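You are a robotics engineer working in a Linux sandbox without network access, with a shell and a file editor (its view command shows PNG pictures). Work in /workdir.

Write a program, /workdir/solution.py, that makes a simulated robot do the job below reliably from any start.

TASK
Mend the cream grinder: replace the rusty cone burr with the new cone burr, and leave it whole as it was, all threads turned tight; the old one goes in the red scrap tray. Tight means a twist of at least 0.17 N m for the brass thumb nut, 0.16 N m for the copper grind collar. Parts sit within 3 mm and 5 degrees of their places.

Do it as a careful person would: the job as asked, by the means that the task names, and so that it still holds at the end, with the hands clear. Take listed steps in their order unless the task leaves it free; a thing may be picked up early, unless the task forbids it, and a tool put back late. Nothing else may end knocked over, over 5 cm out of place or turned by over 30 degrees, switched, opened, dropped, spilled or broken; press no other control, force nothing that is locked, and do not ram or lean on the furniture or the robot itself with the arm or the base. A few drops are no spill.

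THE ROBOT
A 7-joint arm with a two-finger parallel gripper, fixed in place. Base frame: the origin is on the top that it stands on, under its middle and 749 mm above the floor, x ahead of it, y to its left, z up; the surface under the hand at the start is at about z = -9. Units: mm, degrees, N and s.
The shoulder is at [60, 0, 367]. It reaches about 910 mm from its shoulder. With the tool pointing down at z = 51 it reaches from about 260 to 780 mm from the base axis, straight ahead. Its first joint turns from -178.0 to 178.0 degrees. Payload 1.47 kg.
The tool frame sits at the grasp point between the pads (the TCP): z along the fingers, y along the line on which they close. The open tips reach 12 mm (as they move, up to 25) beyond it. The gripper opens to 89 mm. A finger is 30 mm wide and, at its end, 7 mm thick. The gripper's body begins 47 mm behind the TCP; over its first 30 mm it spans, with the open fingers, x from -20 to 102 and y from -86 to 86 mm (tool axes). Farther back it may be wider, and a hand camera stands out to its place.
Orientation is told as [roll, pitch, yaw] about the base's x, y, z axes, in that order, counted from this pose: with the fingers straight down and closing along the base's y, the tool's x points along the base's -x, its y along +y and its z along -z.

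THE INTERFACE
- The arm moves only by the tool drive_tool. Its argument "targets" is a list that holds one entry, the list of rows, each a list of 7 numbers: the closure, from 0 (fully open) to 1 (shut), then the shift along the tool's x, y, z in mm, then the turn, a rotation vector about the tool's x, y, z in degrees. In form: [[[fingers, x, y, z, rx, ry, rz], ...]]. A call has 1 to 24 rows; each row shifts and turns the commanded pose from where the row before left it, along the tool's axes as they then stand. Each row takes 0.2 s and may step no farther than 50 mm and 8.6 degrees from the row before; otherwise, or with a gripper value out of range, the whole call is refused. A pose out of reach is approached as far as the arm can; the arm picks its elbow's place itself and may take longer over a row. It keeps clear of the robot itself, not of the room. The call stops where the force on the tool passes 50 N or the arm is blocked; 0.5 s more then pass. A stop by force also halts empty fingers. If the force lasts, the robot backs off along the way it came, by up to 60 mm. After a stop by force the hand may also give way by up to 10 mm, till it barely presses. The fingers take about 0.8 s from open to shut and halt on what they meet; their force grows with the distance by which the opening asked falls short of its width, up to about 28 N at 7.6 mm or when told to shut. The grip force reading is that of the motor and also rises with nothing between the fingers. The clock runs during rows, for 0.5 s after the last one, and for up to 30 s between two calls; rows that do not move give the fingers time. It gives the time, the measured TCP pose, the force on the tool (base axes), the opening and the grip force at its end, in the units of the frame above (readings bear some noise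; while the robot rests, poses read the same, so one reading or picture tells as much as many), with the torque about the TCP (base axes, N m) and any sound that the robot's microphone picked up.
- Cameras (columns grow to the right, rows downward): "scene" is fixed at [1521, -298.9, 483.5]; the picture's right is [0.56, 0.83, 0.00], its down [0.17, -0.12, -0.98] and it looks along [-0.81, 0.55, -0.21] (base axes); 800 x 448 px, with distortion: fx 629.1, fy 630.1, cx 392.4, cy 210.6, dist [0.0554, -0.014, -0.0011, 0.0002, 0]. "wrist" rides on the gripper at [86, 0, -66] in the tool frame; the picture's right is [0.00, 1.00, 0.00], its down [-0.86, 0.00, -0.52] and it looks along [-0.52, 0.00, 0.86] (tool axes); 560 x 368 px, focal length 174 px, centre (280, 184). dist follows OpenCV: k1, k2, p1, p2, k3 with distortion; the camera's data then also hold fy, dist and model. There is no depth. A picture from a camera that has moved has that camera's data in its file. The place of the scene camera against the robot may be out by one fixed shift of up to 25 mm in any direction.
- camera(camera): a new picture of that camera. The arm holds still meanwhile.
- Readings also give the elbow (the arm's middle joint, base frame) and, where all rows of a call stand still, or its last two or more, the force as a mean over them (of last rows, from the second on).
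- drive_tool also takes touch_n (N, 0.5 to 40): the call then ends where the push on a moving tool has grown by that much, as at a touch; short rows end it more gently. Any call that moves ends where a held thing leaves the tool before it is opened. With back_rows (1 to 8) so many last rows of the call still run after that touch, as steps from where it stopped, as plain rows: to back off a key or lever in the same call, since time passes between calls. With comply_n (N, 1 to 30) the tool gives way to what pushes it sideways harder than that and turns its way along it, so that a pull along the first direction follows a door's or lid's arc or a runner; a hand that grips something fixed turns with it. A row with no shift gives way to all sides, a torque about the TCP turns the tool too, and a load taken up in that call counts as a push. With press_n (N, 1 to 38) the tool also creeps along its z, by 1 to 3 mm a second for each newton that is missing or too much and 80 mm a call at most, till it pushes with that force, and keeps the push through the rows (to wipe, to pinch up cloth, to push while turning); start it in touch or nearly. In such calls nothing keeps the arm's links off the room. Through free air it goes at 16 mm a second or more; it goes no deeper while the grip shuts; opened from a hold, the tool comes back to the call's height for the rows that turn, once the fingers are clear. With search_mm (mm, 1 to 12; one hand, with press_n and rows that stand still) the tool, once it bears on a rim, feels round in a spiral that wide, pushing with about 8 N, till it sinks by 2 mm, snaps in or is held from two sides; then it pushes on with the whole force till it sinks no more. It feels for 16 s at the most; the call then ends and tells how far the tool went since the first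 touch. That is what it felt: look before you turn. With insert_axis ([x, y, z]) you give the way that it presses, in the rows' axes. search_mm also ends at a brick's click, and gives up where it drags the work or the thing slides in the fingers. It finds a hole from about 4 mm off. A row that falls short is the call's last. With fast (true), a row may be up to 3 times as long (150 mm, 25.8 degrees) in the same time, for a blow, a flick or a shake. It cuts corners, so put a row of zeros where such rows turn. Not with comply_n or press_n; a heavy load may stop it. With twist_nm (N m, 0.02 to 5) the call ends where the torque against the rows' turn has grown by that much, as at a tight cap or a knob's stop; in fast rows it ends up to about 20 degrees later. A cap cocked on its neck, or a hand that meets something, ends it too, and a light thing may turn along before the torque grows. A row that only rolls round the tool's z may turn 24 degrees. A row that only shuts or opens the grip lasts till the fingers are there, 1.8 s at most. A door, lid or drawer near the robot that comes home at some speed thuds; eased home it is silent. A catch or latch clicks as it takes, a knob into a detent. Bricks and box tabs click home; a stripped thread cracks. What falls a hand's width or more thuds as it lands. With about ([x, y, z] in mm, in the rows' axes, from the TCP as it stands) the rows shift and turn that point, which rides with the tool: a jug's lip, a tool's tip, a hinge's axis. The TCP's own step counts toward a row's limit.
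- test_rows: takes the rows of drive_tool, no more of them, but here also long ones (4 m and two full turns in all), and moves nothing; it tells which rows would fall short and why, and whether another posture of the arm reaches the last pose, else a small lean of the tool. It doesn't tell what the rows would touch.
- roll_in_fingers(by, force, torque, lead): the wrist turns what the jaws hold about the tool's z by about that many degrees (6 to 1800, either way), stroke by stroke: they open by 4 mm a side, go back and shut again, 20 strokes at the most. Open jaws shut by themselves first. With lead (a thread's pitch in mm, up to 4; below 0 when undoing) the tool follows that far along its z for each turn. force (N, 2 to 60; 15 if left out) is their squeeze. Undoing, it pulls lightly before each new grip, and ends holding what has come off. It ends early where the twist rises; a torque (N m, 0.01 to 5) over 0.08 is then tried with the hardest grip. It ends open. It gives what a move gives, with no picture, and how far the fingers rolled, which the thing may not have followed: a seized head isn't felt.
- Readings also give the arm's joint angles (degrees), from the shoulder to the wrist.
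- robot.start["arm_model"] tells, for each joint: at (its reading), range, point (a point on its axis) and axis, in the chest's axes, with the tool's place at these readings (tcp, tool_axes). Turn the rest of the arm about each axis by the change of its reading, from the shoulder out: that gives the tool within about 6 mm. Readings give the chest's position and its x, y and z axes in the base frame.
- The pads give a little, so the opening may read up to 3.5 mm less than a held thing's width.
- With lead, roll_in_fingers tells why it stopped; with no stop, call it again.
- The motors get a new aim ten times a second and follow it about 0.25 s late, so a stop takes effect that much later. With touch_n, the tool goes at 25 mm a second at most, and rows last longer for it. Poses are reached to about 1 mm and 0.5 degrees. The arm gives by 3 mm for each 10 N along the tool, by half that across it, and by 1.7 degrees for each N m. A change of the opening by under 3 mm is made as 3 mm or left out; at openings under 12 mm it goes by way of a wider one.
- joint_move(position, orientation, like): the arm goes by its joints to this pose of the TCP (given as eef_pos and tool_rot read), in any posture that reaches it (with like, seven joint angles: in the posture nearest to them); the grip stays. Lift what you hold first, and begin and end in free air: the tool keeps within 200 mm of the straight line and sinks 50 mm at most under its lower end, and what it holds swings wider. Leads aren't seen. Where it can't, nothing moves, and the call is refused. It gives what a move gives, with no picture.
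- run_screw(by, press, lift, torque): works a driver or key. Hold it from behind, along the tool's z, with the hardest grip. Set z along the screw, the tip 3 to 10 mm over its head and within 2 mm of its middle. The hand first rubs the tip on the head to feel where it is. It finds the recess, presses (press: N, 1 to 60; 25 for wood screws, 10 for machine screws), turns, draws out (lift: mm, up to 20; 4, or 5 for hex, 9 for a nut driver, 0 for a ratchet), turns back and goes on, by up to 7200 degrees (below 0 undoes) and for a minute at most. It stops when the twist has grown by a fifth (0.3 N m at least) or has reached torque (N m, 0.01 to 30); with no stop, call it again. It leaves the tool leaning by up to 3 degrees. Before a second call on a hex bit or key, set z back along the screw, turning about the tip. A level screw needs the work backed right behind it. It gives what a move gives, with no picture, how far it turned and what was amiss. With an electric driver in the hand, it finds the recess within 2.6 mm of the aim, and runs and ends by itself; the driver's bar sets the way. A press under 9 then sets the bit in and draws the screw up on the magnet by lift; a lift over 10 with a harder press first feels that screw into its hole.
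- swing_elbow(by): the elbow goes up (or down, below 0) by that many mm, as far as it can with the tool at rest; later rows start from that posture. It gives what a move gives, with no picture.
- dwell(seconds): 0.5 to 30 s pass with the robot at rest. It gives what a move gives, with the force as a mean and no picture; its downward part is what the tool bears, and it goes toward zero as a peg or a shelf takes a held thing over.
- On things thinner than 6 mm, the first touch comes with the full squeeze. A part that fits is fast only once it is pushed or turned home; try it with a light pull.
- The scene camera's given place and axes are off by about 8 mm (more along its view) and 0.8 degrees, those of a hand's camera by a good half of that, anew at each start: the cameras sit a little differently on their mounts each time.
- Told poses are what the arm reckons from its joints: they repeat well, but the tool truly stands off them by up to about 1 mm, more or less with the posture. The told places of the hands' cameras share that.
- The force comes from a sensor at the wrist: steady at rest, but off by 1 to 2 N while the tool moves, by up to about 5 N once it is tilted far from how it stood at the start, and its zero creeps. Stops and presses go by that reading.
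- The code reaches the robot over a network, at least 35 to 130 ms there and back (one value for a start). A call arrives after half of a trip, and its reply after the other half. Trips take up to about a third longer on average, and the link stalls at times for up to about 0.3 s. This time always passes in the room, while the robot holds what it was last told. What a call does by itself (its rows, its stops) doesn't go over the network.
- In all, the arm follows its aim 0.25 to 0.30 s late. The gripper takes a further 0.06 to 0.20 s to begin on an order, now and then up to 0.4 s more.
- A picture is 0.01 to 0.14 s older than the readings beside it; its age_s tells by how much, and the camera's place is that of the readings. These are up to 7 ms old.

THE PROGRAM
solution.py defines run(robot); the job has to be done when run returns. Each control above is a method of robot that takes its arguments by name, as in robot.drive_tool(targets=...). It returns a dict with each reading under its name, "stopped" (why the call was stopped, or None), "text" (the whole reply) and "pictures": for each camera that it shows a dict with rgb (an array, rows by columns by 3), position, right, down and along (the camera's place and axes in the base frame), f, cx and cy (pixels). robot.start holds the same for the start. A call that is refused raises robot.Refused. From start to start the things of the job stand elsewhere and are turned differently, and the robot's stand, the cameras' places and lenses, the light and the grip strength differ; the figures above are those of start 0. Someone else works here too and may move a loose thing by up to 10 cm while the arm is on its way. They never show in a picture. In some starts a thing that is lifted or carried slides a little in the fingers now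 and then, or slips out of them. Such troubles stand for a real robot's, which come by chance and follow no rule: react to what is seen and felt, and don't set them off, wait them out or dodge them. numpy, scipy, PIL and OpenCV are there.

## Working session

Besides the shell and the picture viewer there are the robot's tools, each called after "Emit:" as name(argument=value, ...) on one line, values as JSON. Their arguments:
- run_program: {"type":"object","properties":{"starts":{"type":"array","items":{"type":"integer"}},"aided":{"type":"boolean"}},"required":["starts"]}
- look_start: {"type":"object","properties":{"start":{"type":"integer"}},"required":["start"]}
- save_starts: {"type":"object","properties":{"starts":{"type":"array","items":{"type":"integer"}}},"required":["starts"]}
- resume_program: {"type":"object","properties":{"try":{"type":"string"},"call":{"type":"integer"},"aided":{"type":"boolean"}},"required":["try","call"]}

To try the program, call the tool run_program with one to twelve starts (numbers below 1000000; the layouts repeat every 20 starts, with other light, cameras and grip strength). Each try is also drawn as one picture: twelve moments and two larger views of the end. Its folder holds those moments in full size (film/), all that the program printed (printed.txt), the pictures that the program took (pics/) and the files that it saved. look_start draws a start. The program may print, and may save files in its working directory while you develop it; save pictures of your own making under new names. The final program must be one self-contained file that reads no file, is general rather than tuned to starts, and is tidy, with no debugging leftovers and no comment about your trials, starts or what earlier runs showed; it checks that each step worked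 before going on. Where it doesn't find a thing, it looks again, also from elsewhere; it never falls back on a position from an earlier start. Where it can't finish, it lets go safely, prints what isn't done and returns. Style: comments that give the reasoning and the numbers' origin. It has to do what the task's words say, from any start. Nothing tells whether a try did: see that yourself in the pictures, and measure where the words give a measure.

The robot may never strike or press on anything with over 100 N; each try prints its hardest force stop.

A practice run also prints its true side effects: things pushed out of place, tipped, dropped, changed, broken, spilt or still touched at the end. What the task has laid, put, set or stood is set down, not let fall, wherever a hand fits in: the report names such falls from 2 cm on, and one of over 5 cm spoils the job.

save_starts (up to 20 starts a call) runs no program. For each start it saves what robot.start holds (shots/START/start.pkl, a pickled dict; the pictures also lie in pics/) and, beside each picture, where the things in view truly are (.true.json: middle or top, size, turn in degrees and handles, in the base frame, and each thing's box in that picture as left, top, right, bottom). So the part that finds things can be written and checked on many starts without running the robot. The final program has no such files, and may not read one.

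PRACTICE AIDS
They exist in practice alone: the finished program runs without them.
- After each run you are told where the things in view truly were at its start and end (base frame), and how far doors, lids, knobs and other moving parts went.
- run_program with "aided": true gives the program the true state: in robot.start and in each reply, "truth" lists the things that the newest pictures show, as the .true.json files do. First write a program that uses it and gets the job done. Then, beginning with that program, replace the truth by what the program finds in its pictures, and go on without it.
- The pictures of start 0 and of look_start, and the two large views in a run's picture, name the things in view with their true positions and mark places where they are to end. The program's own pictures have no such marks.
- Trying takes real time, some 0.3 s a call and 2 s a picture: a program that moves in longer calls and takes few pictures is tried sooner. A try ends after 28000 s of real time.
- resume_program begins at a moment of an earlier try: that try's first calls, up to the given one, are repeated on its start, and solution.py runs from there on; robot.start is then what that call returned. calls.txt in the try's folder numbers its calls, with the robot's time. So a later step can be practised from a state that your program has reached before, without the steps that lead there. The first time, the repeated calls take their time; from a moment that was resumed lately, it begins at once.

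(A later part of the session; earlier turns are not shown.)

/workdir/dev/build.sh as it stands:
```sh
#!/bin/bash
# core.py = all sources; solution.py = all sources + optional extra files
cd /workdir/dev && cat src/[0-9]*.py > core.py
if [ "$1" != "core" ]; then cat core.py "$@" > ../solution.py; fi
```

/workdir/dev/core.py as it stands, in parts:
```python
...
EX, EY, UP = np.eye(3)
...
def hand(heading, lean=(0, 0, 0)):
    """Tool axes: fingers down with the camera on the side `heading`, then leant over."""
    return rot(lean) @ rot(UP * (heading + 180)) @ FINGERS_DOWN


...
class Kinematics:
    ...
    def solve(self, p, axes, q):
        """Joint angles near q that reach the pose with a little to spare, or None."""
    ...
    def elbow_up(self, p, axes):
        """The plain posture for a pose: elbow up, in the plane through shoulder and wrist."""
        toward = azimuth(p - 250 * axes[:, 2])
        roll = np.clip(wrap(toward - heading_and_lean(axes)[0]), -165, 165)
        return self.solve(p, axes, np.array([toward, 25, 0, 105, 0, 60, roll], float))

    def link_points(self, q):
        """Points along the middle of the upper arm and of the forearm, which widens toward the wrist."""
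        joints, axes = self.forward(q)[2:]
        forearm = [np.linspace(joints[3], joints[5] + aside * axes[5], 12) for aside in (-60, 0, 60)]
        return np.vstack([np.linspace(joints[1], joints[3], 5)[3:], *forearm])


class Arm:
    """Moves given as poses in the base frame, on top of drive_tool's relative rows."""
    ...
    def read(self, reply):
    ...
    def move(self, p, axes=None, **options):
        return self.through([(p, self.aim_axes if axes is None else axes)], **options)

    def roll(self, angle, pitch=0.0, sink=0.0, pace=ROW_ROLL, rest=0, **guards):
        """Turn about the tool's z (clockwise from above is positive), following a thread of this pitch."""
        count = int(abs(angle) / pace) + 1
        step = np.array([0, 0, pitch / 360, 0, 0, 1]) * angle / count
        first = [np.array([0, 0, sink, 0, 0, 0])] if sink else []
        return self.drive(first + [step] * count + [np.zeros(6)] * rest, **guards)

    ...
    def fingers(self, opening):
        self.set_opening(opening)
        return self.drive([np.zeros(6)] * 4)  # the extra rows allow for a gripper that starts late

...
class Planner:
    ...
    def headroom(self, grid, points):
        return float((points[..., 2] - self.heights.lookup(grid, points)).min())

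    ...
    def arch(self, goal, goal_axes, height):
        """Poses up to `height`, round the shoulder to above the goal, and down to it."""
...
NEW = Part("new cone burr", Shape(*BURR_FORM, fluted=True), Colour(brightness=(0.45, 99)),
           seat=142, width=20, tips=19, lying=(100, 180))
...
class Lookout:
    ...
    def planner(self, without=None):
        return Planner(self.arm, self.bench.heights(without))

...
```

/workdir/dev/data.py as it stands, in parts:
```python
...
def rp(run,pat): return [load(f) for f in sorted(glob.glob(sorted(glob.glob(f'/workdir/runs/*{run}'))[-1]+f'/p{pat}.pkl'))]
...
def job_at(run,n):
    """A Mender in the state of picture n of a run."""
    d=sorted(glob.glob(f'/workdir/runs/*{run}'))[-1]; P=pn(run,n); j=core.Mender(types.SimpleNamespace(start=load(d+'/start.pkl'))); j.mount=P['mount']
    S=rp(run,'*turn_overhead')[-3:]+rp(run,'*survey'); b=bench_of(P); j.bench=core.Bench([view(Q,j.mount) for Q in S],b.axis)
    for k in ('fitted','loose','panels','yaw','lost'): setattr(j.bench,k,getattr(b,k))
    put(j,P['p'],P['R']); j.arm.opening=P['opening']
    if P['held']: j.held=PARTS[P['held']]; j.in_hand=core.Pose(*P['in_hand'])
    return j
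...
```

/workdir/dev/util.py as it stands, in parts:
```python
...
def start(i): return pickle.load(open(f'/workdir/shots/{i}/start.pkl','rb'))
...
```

```bash
cd /workdir/dev; cat > x_el.py <<'E'

def run(robot):
    arm=Arm(robot); print(arm.q, arm.p, robot.start['elbow']); arm.closure=1
    print(arm.chain.elbow_up(arm.p, arm.axes))
    for by in (400, 400):
        o=robot.swing_elbow(by=by); arm.read(o); print(arm.q, arm.p, o['elbow'], o['clock'], o['stopped'], o['text'].split('\n')[0][:200], arm.opening)
    arm.move(arm.aim-25*UP,pace=5,touch_n=4); print(arm.stopped, arm.p, arm.q)
E
./build.sh x_el.py
```

```text
(no output)
```

Emit:
resume_program(try="054_start80", call=103)

```text
start 80: the program ran to its end; ended at 240 s after 3 calls; force stops 0; side effects: burr cone is still touched; picture: runs/055_start80/film.png
truly, at the start (base frame, mm): cream grinder middle [425.0, 297.0, 81.0], turned 13.0 degrees; new cone burr middle [512.0, 444.0, 3.0], turned -77.0 degrees; dosing hopper middle [421.0, 316.0, 181.0], turned 13.0 degrees; bellows middle [421.0, 316.0, 217.0], turned 13.0 degrees; bellows lid middle [421.0, 316.0, 245.0], turned 13.0 degrees; copper grind collar middle [421.0, 316.0, 151.0], turned 13.0 degrees
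truly, at the end (base frame, mm): cream grinder middle [425.0, 297.0, 81.0], turned 13.0 degrees; new cone burr middle [249.0, 504.0, 9.0], turned -89.0 degrees; dosing hopper middle [422.0, 315.0, 181.0], turned 13.0 degrees; bellows middle [422.0, 315.0, 217.0], turned 13.0 degrees; bellows lid middle [423.0, 314.0, 245.0], turned 13.0 degrees; copper grind collar middle [421.0, 316.0, 151.0], turned 13.0 degrees; red scrap tray middle [134.0, 395.0, 3.0], turned 29.0 degrees; red t-shirt middle [298.0, 665.0, 12.0], its own corners (two of the hem, then the upper outer ends) [[329.0, 619.0, -7.0], [292.0, 668.0, -8.0], [354.0, 707.0, -9.0], [192.0, 604.0, -8.0]], the middle of its top edge [256.0, 705.0, -8.0], 22% lying open; blue napkin middle [-30.0, 613.0, 8.0], its own corners [[-94.0, 509.0, -9.0], [-1.0, 509.0, -9.0], [-32.0, 716.0, -9.0], [-98.0, 586.0, 15.0]], 25% lying open; spare part card middle [604.0, 428.0, 2.0], turned 7.0 degrees; grinder leaflet middle [650.0, 648.0, 123.0], turned 6.0 degrees
[ 24.2  53.5  36.5 103.6   6.3  41.6  66.3] [264.5 498.1  57.8] [285.0, 135.2, 507.9]
[ 42.91470578  46.52713343  15.64740614 102.34983344  31.39037608
  46.42094874  50.53440904]
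[ 44.4  46.4  14.  102.1  32.8  47.1  49.7] [264.6 497.9  57.8] [228.0, 182.1, 532.1] 237.2 None clock: 237.2 19.1
[ 44.3  46.4  14.1 102.1  32.7  47.1  49.7] [264.5 497.7  57.4] [228.0, 182.1, 532.1] 238.1 None clock: 238.1 19.1
 [264.6 498.   32.9] [ 44.4  50.   14.1 100.6  32.8  45.2  48.6]
```

```bash
cd /workdir/dev; python3 - <<'E'
from core import *; from data import *
j=job_at('054_start80',25); a=j.arm
R0=hand(6.8,(5.7,-48.7,0)); p0=np.array([225.7,499.8,45.7]); R1=hand(-20.5,(12.1,32.6,0)); p1=np.array([264.4,498.1,57.5])
q=a.chain.elbow_up(np.array([185.5,380,394.9]),R0)
for p in np.linspace([185.5,380,394.9],p0,10): q=a.chain.solve(p,R0,q)
put(j,p0,R0); print(a.q,q); a.q=q
P=j.planner(NEW); way=P.arch(p1,R1,45.7)
for p,R in way:
    q=a.chain.solve(p,R,q); print(q, P.headroom(P.for_links,a.chain.link_points(q)), P.headroom(P.for_links,a.chain.link_points(a.chain.elbow_up(p,R))))
q=np.array([24.2,53.5,36.5,103.6,6.3,41.6,66.3]); print(P.headroom(P.for_links,a.chain.link_points(q)))
E
```

```text
[115.21  49.39 -31.65 115.41 -58.31  30.27 140.95] [100.36  44.97 -15.44 113.94 -71.38  40.23 146.91]
[ 95.1   42.71 -13.1  114.17 -65.79  36.26 140.16] 228.13601749087647 219.75211816502588
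[ 89.27  40.94 -10.   114.29 -59.12  33.06 132.63] 238.7479809970455 230.0874253899926
[ 82.82  39.67  -5.99 114.27 -51.61  30.79 124.5 ] 248.26974022713432 239.97355973282959
[ 75.78  38.93  -1.12 114.05 -43.63  29.5  116.1 ] 257.4310149270199 250.68173981142695
[ 68.33  38.78   4.4  113.57 -35.61  29.15 107.81] 266.6160785184588 261.9727730844015
[ 60.72  39.28  10.23 112.78 -27.93  29.61  99.98] 275.7023512115927 273.38142396797736
[ 53.25  40.41  16.01 111.71 -20.83  30.72  92.83] 284.1460107547379 282.9941009817759
[ 46.13  42.16  21.45 110.39 -14.44  32.33  86.43] 291.20537573247725 285.790565380708
[ 39.5   44.46  26.39 108.89  -8.78  34.29  80.8 ] 278.88245582136756 298.7006513515778
[ 33.43  47.26  30.76 107.26  -3.82  36.48  75.87] 140.0959351074601 277.4043093202592
[ 27.93  50.49  34.55 105.55   0.55  38.83  71.53] 24.13676695356719 140.395054576841
[ 22.97  54.09  37.81 103.79   4.39  41.27  67.68] -14.03697451264054 129.291471002818
-13.256013507562074
```

```bash
cd /workdir/runs; d=054_start79; n=$(grep -n '>unscrew' $d/log.txt | sed -n 3p | cut -d: -f1); sed -n "$((n-22)),$((n+22))p" $d/log.txt | cut -c1-230; cat $d/printed.txt
```

```text
    #416 pic 64 follow_grinder
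    =fit_upright -> (P([399.3 305.8 137.5] t0.0@0), 0.33) 
   >examine collar [399.3 305.8 180.3]
    #418 t785 2r d[-0.2 0.2 25.8] rz-0 | [413.0 299.7 264.6] H(156.9 l-0.1,0.0) F [0.3 0.4 0.3] T0.01 o88.9    
    #419 pic 65 examine
    #421 t789 16r d[1.5 -21.0 0.0] rz115 | [387.4 295.9 265.3] H(42.3 l0.0,-0.0) F [0.4 0.4 0.3] T0.01 o88.9    
    #422 pic 66 examine
    #424 t793 16r d[1.6 -21.0 0.2] rz115 | [395.1 320.2 264.8] H(-73.0 l-0.0,0.1) F [0.5 0.4 0.2] T0.01 o88.9    
    #425 pic 67 examine
    =resting_places collar -> ((0.66, P([399.8 306.1 144.6] t0.8@-146)), (0.66, P([399.3 305.9 144.5] t0.1@-72)), (0.65, P([399.4 306.0 144.4] t0.2@-123)), (0.65, P([399.4 306.0 144.4] t0.2@-121)) ..23) 8s
 >make_handy collar
  >find collar
 >over_grinder collar
  #427 t803 5r d[14.7 -2.4 57.9] rz25 | [399.1 305.8 207.0] H(-97.7 l-0.2,0.2) F [0.6 0.3 0.6] T0.01 o82.7    
  #428 pic 68 over_grinder
   =fit_upright -> (P([399.6 305.6 137.3] t0.0@0), 0.65) 
  =sight_grinder True [399.5 305.7 -4.6] 43.42
 >grip collar P([399.5 305.7 144.4] t0.0@0)
  #429 t805 5r d[0.1 -0.3 23.7] rz0 touch_n=6 | [399.8 305.9 183.3] H(-97.7 l-0.2,0.2) F [0.3 0.3 0.5] T0.01 o82.7    
  #430 t807 4r d[0.3 0.3 5.0] rz0 touch_n=5 | [399.4 304.8 177.9] H(-97.7 l-0.2,0.2) F [0.4 0.2 0.3] T0.01 o82.7    
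   #431 t809 4r d[0.0 0.0 0.0] rz0 | [399.2 304.8 178.0] H(-97.7 l-0.2,0.2) F [0.4 0.3 0.5] T0.00 o58.9    
  =shut_on P([-1.0 -0.0 33.5] t179.8@0) None 28.40
 >unscrew collar
  #432 t812 12r d[0.0 0.0 -1.6] rz-280 | [399.7 304.8 179.0] H(-178.8 l-0.3,-0.0) F [-0.1 0.7 0.3] T-0.50 o58.9  true[401.0, 305.0, 161.0] tilt0 yaw136 q[-31, 46, 79, 126, -55, 59, -100]
   #433 t813 7r d[0.0 -0.0 -6.0] rz0 touch_n=4 | [399.5 304.9 179.0] H(-178.2 l-0.3,-0.0) F [0.5 0.3 0.2] T0.00 o58.9 row 3: touch true[401.0, 305.0, 161.0] tilt0 yaw137 q[-31, 46, 79, 126, -55, 59, -101]
  =comes_away -> False 
  >regrip collar 140.00 6
   #434 t815 4r d[0.0 0.0 0.0] rz0 | [399.4 305.0 179.0] H(-178.2 l-0.3,-0.0) F [0.4 0.2 0.2] T0.00 o71.4    q[-31, 46, 79, 126, -55, 59, -101]
   #435 t818 13r d[0.0 0.0 0.9] rz280 | [399.4 305.9 178.7] H(-98.1 l-0.1,-0.1) F [0.7 0.2 0.4] T0.01 o71.4    
    #436 t820 4r d[0.0 0.0 0.0] rz0 | [400.5 305.6 178.6] H(-97.6 l0.2,-0.3) F [2.2 1.1 0.9] T0.00 o58.1    
   =shut_on P([0.1 0.0 34.3] t179.9@-0) None 27.80
  #437 t823 12r d[0.0 0.0 -1.6] rz-280 | [401.4 304.7 180.0] H(-177.8 l-0.1,-0.2) F [3.7 0.2 -0.2] T0.00 o58.1  true[400.0, 305.0, 163.0] tilt0 yaw58 q[-31, 45, 79, 126, -55, 58, -102]
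   #438 t825 7r d[0.0 -0.0 -6.0] rz0 touch_n=4 | [399.3 304.6 185.2] H(-177.9 l-0.1,0.1) F [0.3 0.3 -0.5] T-0.01 o58.1  true[398.0, 305.0, 168.0] tilt0 yaw58 q[-32, 45, 80, 126, -54, 59, -102]
  =comes_away -> True 
 #439 t827 6r d[0.1 -0.0 -54.5] rz0 | [398.9 304.8 240.9] H(-177.8 l-0.1,-0.0) F [0.4 0.2 -0.9] T0.00 o58.1  true[398.0, 305.0, 224.0] tilt0 yaw58 q[-37, 42, 89, 124, -48, 65, -105]
 >insert collar
  >offer collar
   #441 t829 5r d[-54.9 0.4 0.8] rz0 | [453.5 307.6 239.4] H(-177.8 l-0.1,0.1) F [0.3 0.2 -0.5] T-0.01 o58.1  true[453.0, 308.0, 222.0] tilt0 yaw58 q[-31, 45, 82, 114, -49, 68, -110]
   #442 pic 69 offer
   =sight_held P([0.1 0.0 34.3] t179.9@-0) 0.75 27.40
    =fit_upright -> (P([400.5 305.0 137.4] t0.0@0), 0.50) 
   =sight_grinder True [400.5 305.0 -4.6] 43.42
   #443 t830 3r d[53.2 -0.7 0.0] rz-0 | [401.2 305.0 239.3] H(-177.8 l-0.1,-0.0) F [0.6 0.0 -0.5] T0.00 o58.1  true[400.0, 305.0, 222.0] tilt0 yaw58 q[-37, 43, 89, 123, -48, 65, -105]
  #444 t832 4r d[0.0 0.0 19.9] rz0 touch_n=4.00 | [401.3 305.4 219.0] H(-177.9 l-0.1,-0.0) F [0.5 0.1 -0.9] T0.00 o58.1  true[400.0, 305.0, 202.0] tilt0 yaw58 q[-35, 43, 86, 124, -50, 63, -104]
  #445 t837 24r d[0.5 -0.3 38.3] rz0 touch_n=3.00 | [401.1 305.2 181.3] H(-177.9 l-0.1,0.1) F [0.5 0.2 -0.4] T0.00 o58.1  true[400.0, 305.0, 164.0] tilt0 yaw58 q[-31, 45, 79, 126, -54, 59, -102]
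DROP new cone burr [ -0.   0. 157.] 0
Trying again: the new cone burr slipped out of the fingers.
DROP copper grind collar [ -0.   0. 166.] 0
Trying again: the copper grind collar slipped out of the fingers.
The grinder is mended.
```

```bash
cd /workdir/dev; cat > x_el.py <<'E'

def run(robot):
    arm=Arm(robot); arm.closure=1
    def show(w): print(w, arm.p, round(arm.heading,1), arm.force, arm.twist, arm.stopped[:70])
    show('start')
    for k in range(3):
        arm.roll(-90, 2, pace=12, twist_nm=0.12); show('roll')
        free=arm.move(arm.aim+6*UP,pace=1,touch_n=4); show('pull')
        if free: break
E
./build.sh x_el.py
```

```text
(no output)
```

Emit:
resume_program(try="054_start79", call=431)

```text
start 79: the program ran to its end; ended at 816 s after 6 calls; force stops 0; side effects: burr collar is still touched; picture: runs/056_start79/film.png
truly, at the start (base frame, mm): cream grinder middle [412.0, 292.0, 86.0], turned 43.0 degrees; new cone burr middle [550.0, 528.0, 8.0], turned -141.0 degrees; dosing hopper middle [399.0, 306.0, 186.0], turned 43.0 degrees; bellows middle [399.0, 306.0, 222.0], turned 43.0 degrees; bellows lid middle [399.0, 306.0, 250.0], turned 43.0 degrees; copper grind collar middle [399.0, 306.0, 155.0], turned 43.0 degrees; red scrap tray top [199.0, 463.0, -1.0], turned 17.0 degrees
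truly, at the end (base frame, mm): cream grinder middle [413.0, 292.0, 86.0], turned 44.0 degrees; ring burr middle [400.0, 306.0, 150.0], turned 43.0 degrees; dosing hopper middle [354.0, 134.0, 18.0], turned 26.0 degrees; bellows middle [354.0, 134.0, 53.0], turned 26.0 degrees; bellows lid middle [354.0, 134.0, 82.0], turned 26.0 degrees; brass thumb nut middle [399.0, 306.0, 174.0], turned 108.0 degrees; copper grind collar middle [399.0, 306.0, 161.0], turned 78.0 degrees; rusty cone burr middle [199.0, 464.0, 14.0], turned 75.0 degrees; red scrap tray top [199.0, 463.0, -1.0], turned 17.0 degrees; red scrap tray middle [199.0, 463.0, 8.0], turned 17.0 degrees; spare part card middle [622.0, 463.0, 7.0], turned -5.0 degrees; red t-shirt middle [329.0, 714.0, 17.0], its own corners (two of the hem, then the upper outer ends) [[361.0, 669.0, -2.0], [322.0, 717.0, -3.0], [383.0, 758.0, -4.0], [224.0, 649.0, -3.0]], the middle of its top edge [285.0, 752.0, -3.0], 22% lying open
start [399.4 304.8 178. ] -97.7 [0.36 0.32 0.51] 0.0 
roll [399.3 304.  178. ] -95.4 [-0.2 -1.2  1.2] 0.03 stopped in row 2: the torque grew by the amount asked; the commanded p
pull [399.3 304.  178. ] -95.4 [ 0.2 -0.8  0.3] 0.02 stopped in row 4: the force on the tool changed by as much as was aske
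roll [399.7 304.2 178.2] -84.1 [ 0.6 -1.5  0.6] 0.02 stopped in row 3: the torque grew by the amount asked; the commanded p
pull [399.7 304.2 178.2] -84.1 [ 0.5 -0.3  0. ] 0.03 stopped in row 4: the force on the tool changed by as much as was aske
roll [399.9 303.9 178.3] -74.6 [ 0.6 -0.2  0.2] -0.03 stopped in row 3: the torque grew by the amount asked; the commanded p
pull [399.9 304.  178.4] -74.6 [ 0.1 -0.1  0.2] 0.0 stopped in row 4: the force on the tool changed by as much as was aske
```

```bash
cd /workdir/dev; cat > x_el.py <<'E'

def run(robot):
    arm=Arm(robot); arm.closure=1
    def show(w): print(w, arm.p, round(arm.heading,1), arm.force, arm.twist, arm.stopped[:70])
    show('start')
    for k in range(5):
        arm.fingers(71); arm.roll(-280); arm.fingers(0)
        arm.roll(280, 2, pace=12, twist_nm=0.08); show('roll')
        if arm.stopped: break
E
./build.sh x_el.py
```

```text
(no output)
```

Emit:
resume_program(try="054_start79", call=431)

```text
start 79: the program ran to its end; ended at 865 s after 16 calls; force stops 0; side effects: burr collar is still touched; picture: runs/057_start79/film.png
truly, at the start (base frame, mm): cream grinder middle [412.0, 292.0, 86.0], turned 43.0 degrees; new cone burr middle [550.0, 528.0, 8.0], turned -141.0 degrees; dosing hopper middle [399.0, 306.0, 186.0], turned 43.0 degrees; bellows middle [399.0, 306.0, 222.0], turned 43.0 degrees; bellows lid middle [399.0, 306.0, 250.0], turned 43.0 degrees; copper grind collar middle [399.0, 306.0, 155.0], turned 43.0 degrees; red scrap tray top [199.0, 463.0, -1.0], turned 17.0 degrees
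truly, at the end (base frame, mm): cream grinder middle [412.0, 292.0, 86.0], turned 43.0 degrees; new cone burr middle [399.0, 306.0, 152.0], turned 160.0 degrees; ring burr middle [400.0, 306.0, 150.0], turned 43.0 degrees; dosing hopper middle [354.0, 134.0, 18.0], turned 26.0 degrees; bellows middle [354.0, 134.0, 53.0], turned 26.0 degrees; bellows lid middle [354.0, 134.0, 82.0], turned 26.0 degrees; brass thumb nut middle [399.0, 306.0, 174.0], turned 108.0 degrees; copper grind collar middle [399.0, 306.0, 156.0], turned 106.0 degrees; rusty cone burr middle [199.0, 464.0, 14.0], turned 75.0 degrees; red scrap tray top [199.0, 463.0, -1.0], turned 17.0 degrees; red scrap tray middle [199.0, 463.0, 8.0], turned 17.0 degrees; spare part card middle [622.0, 463.0, 7.0], turned -5.0 degrees; red t-shirt middle [329.0, 714.0, 17.0], its own corners (two of the hem, then the upper outer ends) [[361.0, 669.0, -2.0], [322.0, 717.0, -3.0], [383.0, 758.0, -4.0], [224.0, 649.0, -3.0]], the middle of its top edge [285.0, 752.0, -3.0], 22% lying open
start [399.4 304.8 178. ] -97.7 [0.36 0.32 0.51] 0.0 
roll [399.4 305.7 177.3] -97.7 [0.5 3.3 2.1] 0.03 
roll [399.4 305.3 174.5] -97.7 [0.2 1.9 3.2] 0.03 
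roll [399.3 305.3 172.5] -97.7 [-0.7  1.   3.5] 0.03 
roll [399.6 305.4 170. ] -38.9 [0.4 2.5 1. ] -0.13 stopped in row 20: the torque grew by the amount asked; the commanded
```

```bash
cd /workdir/dev; cat > x_el.py <<'E'

def run(robot):
    arm=Arm(robot); arm.closure=1
    def show(w): print(w, arm.p, round(arm.heading,1), arm.force, arm.twist, arm.stopped[:40])
    show('start')
    arm.fingers(71); arm.roll(-140); arm.fingers(0)
    for a in (0, 20, 45, 90, 140):
        arm.roll(a, 2, pace=12, twist_nm=0.08); show(f'fwd {a}')
        arm.roll(-a-60, 2, pace=12, twist_nm=0.15); show('back')
        free=arm.move(arm.aim+6*UP,pace=1,touch_n=4); show('pull')
        if free: break
E
./build.sh x_el.py
```

```text
(no output)
```

Emit:
resume_program(try="054_start79", call=431)

```text
start 79: the program ran to its end; ended at 822 s after 9 calls; force stops 0; side effects: burr collar is still touched; picture: runs/058_start79/film.png
truly, at the start (base frame, mm): cream grinder middle [412.0, 292.0, 86.0], turned 43.0 degrees; new cone burr middle [550.0, 528.0, 8.0], turned -141.0 degrees; dosing hopper middle [399.0, 306.0, 186.0], turned 43.0 degrees; bellows middle [399.0, 306.0, 222.0], turned 43.0 degrees; bellows lid middle [399.0, 306.0, 250.0], turned 43.0 degrees; copper grind collar middle [399.0, 306.0, 155.0], turned 43.0 degrees; red scrap tray top [199.0, 463.0, -1.0], turned 17.0 degrees
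truly, at the end (base frame, mm): cream grinder middle [412.0, 292.0, 86.0], turned 43.0 degrees; ring burr middle [400.0, 306.0, 150.0], turned 43.0 degrees; dosing hopper middle [354.0, 134.0, 18.0], turned 26.0 degrees; bellows middle [354.0, 134.0, 53.0], turned 26.0 degrees; bellows lid middle [354.0, 134.0, 82.0], turned 26.0 degrees; brass thumb nut middle [399.0, 306.0, 174.0], turned 108.0 degrees; copper grind collar middle [399.0, 306.0, 169.0], turned 142.0 degrees; rusty cone burr middle [199.0, 464.0, 14.0], turned 75.0 degrees; red scrap tray top [199.0, 463.0, -1.0], turned 17.0 degrees; red scrap tray middle [199.0, 463.0, 8.0], turned 17.0 degrees; spare part card middle [622.0, 463.0, 7.0], turned -5.0 degrees; red t-shirt middle [329.0, 714.0, 17.0], its own corners (two of the hem, then the upper outer ends) [[361.0, 669.0, -2.0], [322.0, 717.0, -3.0], [383.0, 758.0, -4.0], [224.0, 649.0, -3.0]], the middle of its top edge [285.0, 752.0, -3.0], 22% lying open
start [399.4 304.8 178. ] -97.7 [0.36 0.32 0.51] 0.0 
fwd 0 [399.2 305.5 178.9] 42.3 [0.22 0.35 0.41] 0.0 
back [399.1 305.4 178.9] 44.8 [0.3 0.1 0.7] 0.03 stopped in row 2: the torque grew by the
pull [399.1 305.4 178.9] 44.8 [0.4 0.6 0.3] 0.02 stopped in row 3: the force on the tool 
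fwd 20 [399.  305.5 178.8] 24.8 [0.6 0.2 0.1] 0.0 
back [399.2 305.2 179.9] 104.8 [ 0.4  0.2 -0.5] 0.01 
pull [399.2 306.  185.8] 104.8 [ 0.4  0.3 -0.7] 0.0
```

```bash
cd /workdir/runs; d=054_start91; cat $d/printed.txt | cut -c1-200; n=$(grep -n '>shift ring' $d/log.txt | head -1 | cut -d: -f1); sed -n "$((n-2)),$((n+12))p" $d/log.txt | cut -c1-250; grep -n -B3 'missed the ring' $d/log.txt | cut -c1-200
```

```text
DROP new cone burr [-235.   -1.   16.] 100
Trying again: the new cone burr slipped out of the fingers.
Trying again: the ring burr slipped out of the fingers.
Trying again: the fingers missed the ring burr.
Trying again: the fingers missed the ring burr.
Giving up: the fingers missed the ring burr.
Not done: fit the ring burr; fit the copper grind collar; fit the hopper with its bellows and lid; see that the rusty cone burr is still in the tray.
    #486 pic 76 examine
    =resting_places ring -> ((0.53, P([369.4 194.4 16.0] t179.3@-89)), (0.35, P([369.4 194.3 -6.7] t0.6@-114)), (0.21, P([367.1 198.6 15.8] t176.8@-109)), (0.20, P([362.5 192.8 3.7] t29.0@28)) ..20) 5s
  >shift ring
   >right_elbow [370.1 186.8 72.0] H(95.3 l49.1,4.6)
    #487 t983 9r d[-14.1 -82.3 -306.6] rz-4 | [402.7 205.9 395.0] H(-78.8 l0.1,-0.1) F [1.1 0.1 0.4] T0.01 o88.4    
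    #488 t988 1r d[0.0 0.0 0.0] rz0 | [402.3 206.4 395.3] H(95.1 l49.0,4.7) F [0.8 0.4 0.0] T0.12 o88.4    
   #490 t990 9r d[-255.8 -33.8 198.2] rz-0 | [370.2 186.6 71.1] H(95.1 l49.0,4.7) F [0.5 0.4 0.1] T0.08 o60.4    
   #491 t993 9r d[-31.5 0.2 27.2] rz0 touch_n=4.00 | [371.0 187.0 30.0] H(95.1 l49.0,4.7) F [0.3 0.5 0.2] T0.08 o60.4    
   #492 t994 4r d[-4.6 -0.9 3.8] rz0 touch_n=3.00 | [369.9 186.4 23.9] H(95.1 l49.0,4.7) F [0.7 0.1 -0.1] T0.11 o60.4    
    #493 t996 4r d[0.0 0.0 0.0] rz0 | [370.0 186.3 23.8] H(95.3 l49.3,4.5) F [0.5 0.4 0.3] T0.11 o50.3    
    #494 t998 4r d[0.0 0.0 0.0] rz0 | [370.0 186.2 23.8] H(95.3 l49.3,4.5) F [0.5 0.5 0.0] T0.13 o68.3    
    #495 t999 4r d[34.1 -0.1 -29.4] rz0 | [369.7 186.4 68.8] H(95.3 l49.2,4.5) F [0.5 0.4 0.0] T0.10 o68.3    
   !!shut_on Trouble('the fingers missed the ring burr')
>fit ring
 >make_handy ring
657-    #493 t996 4r d[0.0 0.0 0.0] rz0 | [370.0 186.3 23.8] H(95.3 l49.3,4.5) F [0.5 0.4 0.3] T0.11 o50.3    
658-    #494 t998 4r d[0.0 0.0 0.0] rz0 | [370.0 186.2 23.8] H(95.3 l49.3,4.5) F [0.5 0.5 0.0] T0.13 o68.3    
659-    #495 t999 4r d[34.1 -0.1 -29.4] rz0 | [369.7 186.4 68.8] H(95.3 l49.2,4.5) F [0.5 0.4 0.0] T0.10 o68.3    
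660:   !!shut_on Trouble('the fingers missed the ring burr')
--
689-    #522 t1072 4r d[0.0 0.0 0.0] rz0 | [369.5 186.4 25.2] H(95.3 l48.6,4.9) F [0.3 0.1 0.4] T0.05 o50.3    
690-    #523 t1074 4r d[0.0 0.0 0.0] rz0 | [369.5 186.3 25.2] H(95.3 l48.6,4.9) F [0.3 0.2 0.3] T0.05 o68.3    
691-    #524 t1076 4r d[33.9 -0.3 -29.6] rz0 | [370.0 186.3 69.5] H(95.3 l48.6,4.9) F [0.5 0.0 -0.1] T0.08 o68.3    
692:   !!shut_on Trouble('the fingers missed the ring burr')
--
721-    #551 t1149 4r d[0.0 0.0 0.0] rz0 | [372.0 183.4 22.7] H(101.4 l57.7,13.4) F [0.6 0.1 0.3] T0.09 o49.1    
722-    #552 t1151 4r d[0.0 0.0 0.0] rz0 | [372.0 183.4 22.6] H(101.4 l57.7,13.4) F [0.5 0.1 0.3] T0.07 o68.0    
723-    #553 t1153 4r d[38.7 -1.0 -23.0] rz0 | [372.2 183.4 67.9] H(101.5 l57.7,13.5) F [0.0 0.1 -0.1] T0.04 o68.0    
724:   !!shut_on Trouble('the fingers missed the ring burr')
```

```bash
cd /workdir/runs; d=054_start83; cat $d/printed.txt | cut -c1-200; n=$(grep -n 'slipped' $d/log.txt | head -1 | cut -d: -f1); sed -n "$((n-6)),$((n+40))p" $d/log.txt | grep -v ' pic \|test' | cut -c1-250
```

```text
DROP new cone burr [  3.   5. 211.] 0
Trying again: the new cone burr slipped out of the fingers.
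Trying again: the new cone burr is nowhere to be seen.
Trying again: the fingers missed the new cone burr.
Giving up: the new cone burr is nowhere to be seen.
Not done: fit the new cone burr; fit the brass thumb nut; fit the ring burr; fit the copper grind collar; fit the hopper with its bellows and lid; see that the rusty cone burr is still in the tray.
   #198 t388 3r d[40.0 -0.0 0.0] rz0 | [385.4 463.9 247.7] H(54.9 l0.1,-0.1) F [0.0 0.3 -0.7] T0.00 o19.5  true[385.0, 464.0, 218.0] tilt0  
  #199 t389 2r d[6.0 0.4 9.1] rz0 | [388.9 468.6 238.4] H(54.9 l0.2,-0.0) F [-0.1 0.6 -0.7] T0.01 o19.5  true[388.0, 469.0, 209.0] tilt0  
  #200 t391 4r d[0.0 0.0 0.0] rz0 | [388.8 468.6 238.6] H(54.9 l0.2,-0.0) F [-0.0 0.4 0.1] T0.00 o26.7  heard: thud true[388.0, 469.0, 209.0] tilt0  
  #201 t392 1r d[-0.0 0.0 -25.0] rz0 | [388.8 468.7 263.8] H(54.9 l0.2,-0.1) F [0.1 0.6 0.2] T0.00 o26.7  true[388.0, 469.0, 209.0] tilt0  
  #202 t394 4r d[0.0 0.0 0.0] rz0 | [388.9 468.9 264.0] H(54.9 l0.2,-0.1) F [0.1 0.4 0.1] T0.01 o0.0  true[388.0, 469.0, 209.0] tilt0  
 !!insert Trouble('the new cone burr slipped out of the fingers')
>fit new
 >make_handy new
  >find new
   >follow_grinder
    #205 t398 16r d[-8.8 6.6 -25.6] rz-115 | [400.6 461.4 289.2] H(170.1 l0.2,-0.0) F [0.0 0.4 0.2] T0.00 o88.8    
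    #208 t402 16r d[1.6 -21.1 -0.2] rz115 | [376.5 452.0 289.5] H(54.9 l0.1,-0.1) F [0.1 0.4 0.3] T0.00 o88.8    
    #211 t406 16r d[1.5 -21.1 -0.1] rz115 | [377.9 477.2 289.0] H(-60.3 l0.1,0.0) F [-0.3 0.6 0.2] T0.00 o88.8    
    =fit_upright -> (P([385.4 464.2 139.7] t0.0@0), 0.63) 
    #214 t407 2r d[0.0 0.1 -0.3] rz-0 | [377.8 477.2 289.1] H(-60.2 l0.1,0.0) F [-0.4 0.2 0.1] T0.00 o88.8    
    #217 t411 16r d[1.5 21.1 -0.2] rz-115 | [376.3 451.7 289.7] H(55.1 l0.1,-0.1) F [-0.1 0.7 0.1] T0.00 o88.8    
    #220 t415 16r d[1.4 21.2 -0.0] rz-115 | [400.1 461.2 289.2] H(169.9 l0.2,-0.0) F [0.2 0.3 0.2] T-0.01 o88.8    
    =fit_upright -> (P([385.4 464.2 139.8] t0.0@0), 0.64) 
   >examine new [385.4 464.2 179.7]
    #223 t417 2r d[0.0 0.1 9.9] rz-0 | [400.3 461.5 280.2] H(169.8 l0.2,-0.1) F [0.1 0.3 0.4] T0.01 o88.8    
    #226 t421 16r d[1.5 -21.1 0.2] rz115 | [376.7 452.1 279.6] H(55.1 l0.1,0.1) F [-0.1 0.1 0.3] T0.00 o88.8    
    #229 t425 16r d[1.4 -21.0 -0.0] rz115 | [377.4 477.2 279.5] H(-59.9 l-0.2,-0.0) F [0.0 0.2 0.3] T0.01 o88.8    
    =resting_places new -> ((-0.06, P([384.2 463.2 141.7] t20.4@-54)), (-0.08, P([384.4 462.9 142.3] t20.0@161)), (-0.15, P([384.7 465.8 143.6] t23.1@-156)), (-0.18, P([385.6 459.8 144.2] t29.3@64)) ..28) 5s
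   #232 t432 2r d[-2.2 -5.6 -4.1] rz0 | [381.4 481.8 283.7] H(-59.8 l-0.2,-0.0) F [-0.2 0.5 0.1] T0.00 o88.8    
   #235 t436 16r d[1.4 21.1 0.0] rz-115 | [379.6 456.3 283.7] H(54.7 l-0.0,-0.2) F [-0.1 0.5 0.3] T0.00 o88.8    
   #238 t440 16r d[1.4 21.3 0.0] rz-115 | [403.6 466.6 284.1] H(170.0 l-0.1,-0.1) F [-0.1 0.2 0.4] T0.00 o88.8    
   =resting_places new -> ((0.34, P([281.8 594.2 12.7] t104.3@-38)), (0.34, P([402.8 594.0 32.4] t93.3@146)), (0.34, P([401.9 592.8 34.1] t92.9@145)), (0.30, P([312.9 572.7 11.1] t95.1@150)) ..52) 44s
   >examine new [293.1 585.2 9.0]
    #241 t472 9r d[118.4 90.5 174.8] rz7 | [307.1 581.5 108.2] H(163.4 l0.2,0.1) F [-0.2 0.4 0.1] T0.00 o88.8    
    #244 t475 11r d[0.9 -16.9 -0.3] rz75 | [292.8 569.6 108.9] H(88.4 l0.1,0.1) F [-0.1 0.6 0.3] T0.00 o88.8    
    #247 t480 18r d[1.4 -19.2 -0.0] rz90 | [278.5 585.8 108.7] H(-1.7 l-0.0,-0.1) F [-0.2 0.4 0.3] T0.00 o88.8    
```

```bash
cd /workdir/dev; python3 - <<'E'
from data import *
last=None
for P in rp('054_start83','*'):
    t=P['truth'].get('new cone burr')
    if t and t['centre']!=last: last=t['centre']; print(P['n'],t['centre'],t['tilt'], P['bench'] and P['bench']['axis'])
print(P['bench']['panels'], P['bench']['yaw'], P['bench']['loose'])
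E
grep -n '>examine\|=resting\|>shift\|!!' ../runs/054_start83/log.txt | sed -n '8,60p' | cut -c1-150
```

```text
1 [562.0, 369.0, 24.0] 0 None
28 [362.0, 431.0, 218.0] 0 [385.56 464.05  -2.3 ]
29 [388.0, 469.0, 209.0] 0 [385.45 464.21  -2.3 ]
{'tray': (array([160.12, 438.11,  -2.3 ]), np.float64(12.499999999999998)), 'card': (array([609.46, 376.11,  -2.3 ]), np.float64(-6.666666666666667)), 'leaflet': (array([715.46, 486.11,  -2.3 ]), np.float64(4.166666666666666))} 22.5 {'hopper with its bellows and lid': (array([339.99, 292.3 ,  -2.3 ]), array([0., 0., 1.])), 'copper grind collar': (array([490.32, 304.44,  -2.3 ]), array([0., 0., 1.])), 'ring burr': (array([178.4 , 569.08,  -2.26]), array([0., 0., 1.])), 'brass thumb nut': (array([201.57, 328.62,  -2.24]), array([0., 0., 1.])), 'rusty cone burr': (array([160.31, 438.45,   1.72]), array([-0.,  0.,  1.]))}
331:    =resting_places new -> ((-0.06, P([384.2 463.2 141.7] t20.4@-54)), (-0.08, P([384.4 462.9 142.3] t20.0@161)), (-0.15, P([384.7 465.8 143.6] t2
338:   =resting_places new -> ((0.34, P([281.8 594.2 12.7] t104.3@-38)), (0.34, P([402.8 594.0 32.4] t93.3@146)), (0.34, P([401.9 592.8 34.1] t92.9@14
339:   >examine new [293.1 585.2 9.0]
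346:    =resting_places new -> ((0.22, P([283.1 595.4 15.2] t105.8@-36)), (0.22, P([312.9 581.7 8.7] t98.7@166)), (0.21, P([307.7 577.4 9.8] t95.9@151
347:   >examine new [390.4 602.4 31.5]
354:    =resting_places new -> ((0.28, P([378.6 589.8 10.0] t95.6@-122)), (0.21, P([398.2 595.7 36.4] t102.1@140)), (0.20, P([362.1 575.5 13.8] t102.7
355:   >examine new [266.5 603.3 23.1]
362:    =resting_places new -> ((0.25, P([274.9 594.6 11.2] t95.2@121)), (0.24, P([284.9 585.2 25.7] t175.4@9)), (0.24, P([280.6 593.2 12.8] t104.0@-3
369:   =resting_places new -> ((0.41, P([269.0 589.9 21.1] t88.7@115)), (0.37, P([273.9 593.0 11.8] t89.6@116)), (0.37, P([286.3 602.6 11.1] t98.0@-37
376:   =resting_places new -> ((0.19, P([233.9 414.7 36.8] t97.6@-72)), (0.18, P([447.3 375.5 14.4] t95.5@89)), (0.16, P([240.5 381.8 38.1] t99.3@91))
383:   =resting_places new -> ((0.25, P([286.5 685.7 27.1] t100.2@-177)), (0.25, P([308.5 757.4 14.4] t99.1@12)), (0.24, P([313.8 583.0 15.5] t103.5@1
384:   >examine new [271.8 685.1 24.4]
391:    =resting_places new -> ((0.17, P([256.7 687.0 23.5] t98.2@-123)), (0.17, P([296.7 664.9 39.1] t103.3@167)), (0.16, P([258.1 683.2 38.1] t102.8
392:   >examine new [323.0 760.6 12.0]
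399:    =resting_places new -> ((0.25, P([324.6 751.4 21.8] t94.2@-0)), (0.21, P([304.9 758.1 11.3] t94.8@16)), (0.20, P([330.6 748.1 23.5] t94.1@2)),
406:   =resting_places new -> ((0.15, P([631.8 327.4 14.3] t99.6@164)), (0.12, P([604.2 330.2 14.8] t101.5@3)), (0.12, P([492.2 349.1 11.9] t99.9@-36)
413:   =resting_places new -> ((0.24, P([108.4 382.6 13.5] t101.0@4)), (0.22, P([188.7 401.5 11.6] t96.0@0)), (0.22, P([215.1 406.2 13.0] t99.4@-161))
420:   =resting_places new -> ((0.31, P([17.4 596.8 24.0] t97.9@79)), (0.30, P([31.5 587.5 14.4] t108.1@107)), (0.28, P([30.4 584.0 12.1] t96.4@94)), 
421:   >examine new [20.4 611.4 22.0]
431:    =resting_places new -> ((0.28, P([25.6 615.3 13.5] t97.5@36)), (0.25, P([15.2 609.2 25.2] t105.5@35)), (0.24, P([-6.7 632.5 35.6] t98.5@-1)), 
432:   >examine new [279.5 648.3 36.0]
439:    =resting_places new -> ((0.23, P([280.7 627.0 36.9] t97.6@144)), (0.19, P([277.1 633.6 36.5] t100.9@130)), (0.18, P([252.4 651.9 27.9] t100.7@
440:   >examine new [243.2 614.0 8.4]
447:    =resting_places new -> ((0.26, P([275.6 600.2 25.0] t108.7@125)), (0.24, P([231.2 621.6 10.2] t94.6@-37)), (0.24, P([271.2 597.1 13.5] t96.5@1
454:   =resting_places new -> ((0.19, P([472.2 274.5 13.2] t100.1@-17)), (0.18, P([633.1 333.2 11.1] t99.4@160)), (0.17, P([470.1 373.6 26.6] t102.7@1
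464:   =resting_places new -> ((0.31, P([13.2 557.9 12.1] t98.1@68)), (0.29, P([-34.2 569.4 16.3] t103.7@-174)), (0.28, P([-50.7 558.4 23.2] t91.7@109
465:   >examine new [18.8 571.6 10.0]
472:    =resting_places new -> ((0.20, P([-9.2 604.0 39.3] t107.3@-75)), (0.17, P([18.3 606.2 27.8] t100.3@-89)), (0.16, P([-13.9 545.8 14.7] t106.6@3
473:   >examine new [-48.7 567.8 12.8]
480:    =resting_places new -> ((0.20, P([-56.1 597.7 25.6] t100.3@-93)), (0.20, P([-35.6 574.7 14.7] t100.5@-162)), (0.20, P([-67.3 569.6 11.9] t97.9
481:   >examine new [-8.6 574.8 10.0]
488:    =resting_places new -> ((0.20, P([-31.8 546.0 14.4] t107.4@48)), (0.19, P([-34.3 547.9 13.2] t105.2@41)), (0.19, P([-15.3 594.9 13.1] t99.8@-5
499:   =resting_places new -> ((0.15, P([314.8 -120.4 14.3] t102.3@160)), (0.15, P([315.1 -120.4 14.3] t102.4@158)), (0.13, P([297.7 -90.1 13.4] t99.7
516:   =resting_places new -> ((0.22, P([107.3 384.7 14.5] t105.5@114)), (0.20, P([109.8 383.3 13.0] t98.4@126)), (0.18, P([105.3 397.7 12.2] t66.9@-1
523:   =resting_places new -> ((0.37, P([-7.6 725.9 15.2] t105.4@-51)), (0.31, P([-10.1 728.8 11.7] t90.1@-52)), (0.30, P([-14.5 713.6 24.7] t93.3@51)
524:   >examine new [1.5 714.6 11.3]
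531:    =resting_places new -> ((0.22, P([-6.9 714.5 12.2] t101.1@52)), (0.20, P([-1.4 720.4 26.9] t99.9@55)), (0.17, P([-11.0 711.9 11.7] t99.0@49)),
532:   >examine new [84.2 681.5 23.8]
539:    =resting_places new -> ((0.23, P([63.7 679.8 11.8] t102.1@15)), (0.22, P([65.1 673.0 23.0] t99.8@20)), (0.22, P([102.3 689.5 13.2] t105.8@-167
550:   =resting_places new -> ((0.11, P([445.2 -104.9 13.4] t101.6@-18)), (0.10, P([452.4 -95.2 12.5] t98.9@-37)), (0.08, P([740.0 -85.9 14.5] t103.8@
557:   =resting_places new -> ((0.13, P([689.9 375.8 12.7] t99.6@108)), (0.12, P([689.7 380.6 12.2] t95.9@-113)), (0.12, P([690.8 374.2 13.2] t101.8@-
564:   =resting_places new -> ((0.12, P([705.3 -67.5 14.3] t105.8@-148)), (0.12, P([708.5 -69.6 12.1] t97.8@-159)), (0.09, P([679.5 -70.2 12.4] t98.4@
565:  !!find Trouble('the new cone burr is nowhere to be seen')
587:   >examine new [385.5 464.1 179.7]
594:    =resting_places new -> ((0.01, P([384.4 463.2 142.1] t20.8@-55)), (-0.14, P([387.1 464.0 143.6] t24.2@-101)), (-0.14, P([384.6 463.1 142.3] t2
601:   =resting_places new -> ((0.34, P([403.1 594.3 32.3] t93.5@146)), (0.33, P([282.3 594.2 12.1] t102.5@-39)), (0.31, P([401.5 592.2 35.6] t93.1@14
602:   >examine new [390.6 602.6 31.3]
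609:    =resting_places new -> ((0.24, P([405.4 598.8 22.7] t94.3@155)), (0.22, P([398.6 596.4 37.5] t102.3@140)), (0.21, P([379.1 589.9 9.8] t94.8@-1
610:   >examine new [293.6 585.0 8.8]
617:    =resting_places new -> ((0.21, P([282.9 595.4 15.3] t105.7@-36)), (0.20, P([295.5 569.0 13.1] t104.7@122)), (0.19, P([276.2 595.6 13.2] t98.0@
618:   >examine new [377.6 586.5 22.3]
623:    =resting_places new -> ((0.32, P([400.6 598.2 26.6] t104.0@147)), (0.30, P([351.5 587.5 14.5] t107.6@-52)), (0.26, P([371.1 562.9 15.5] t106.5
624:  >shift new
```

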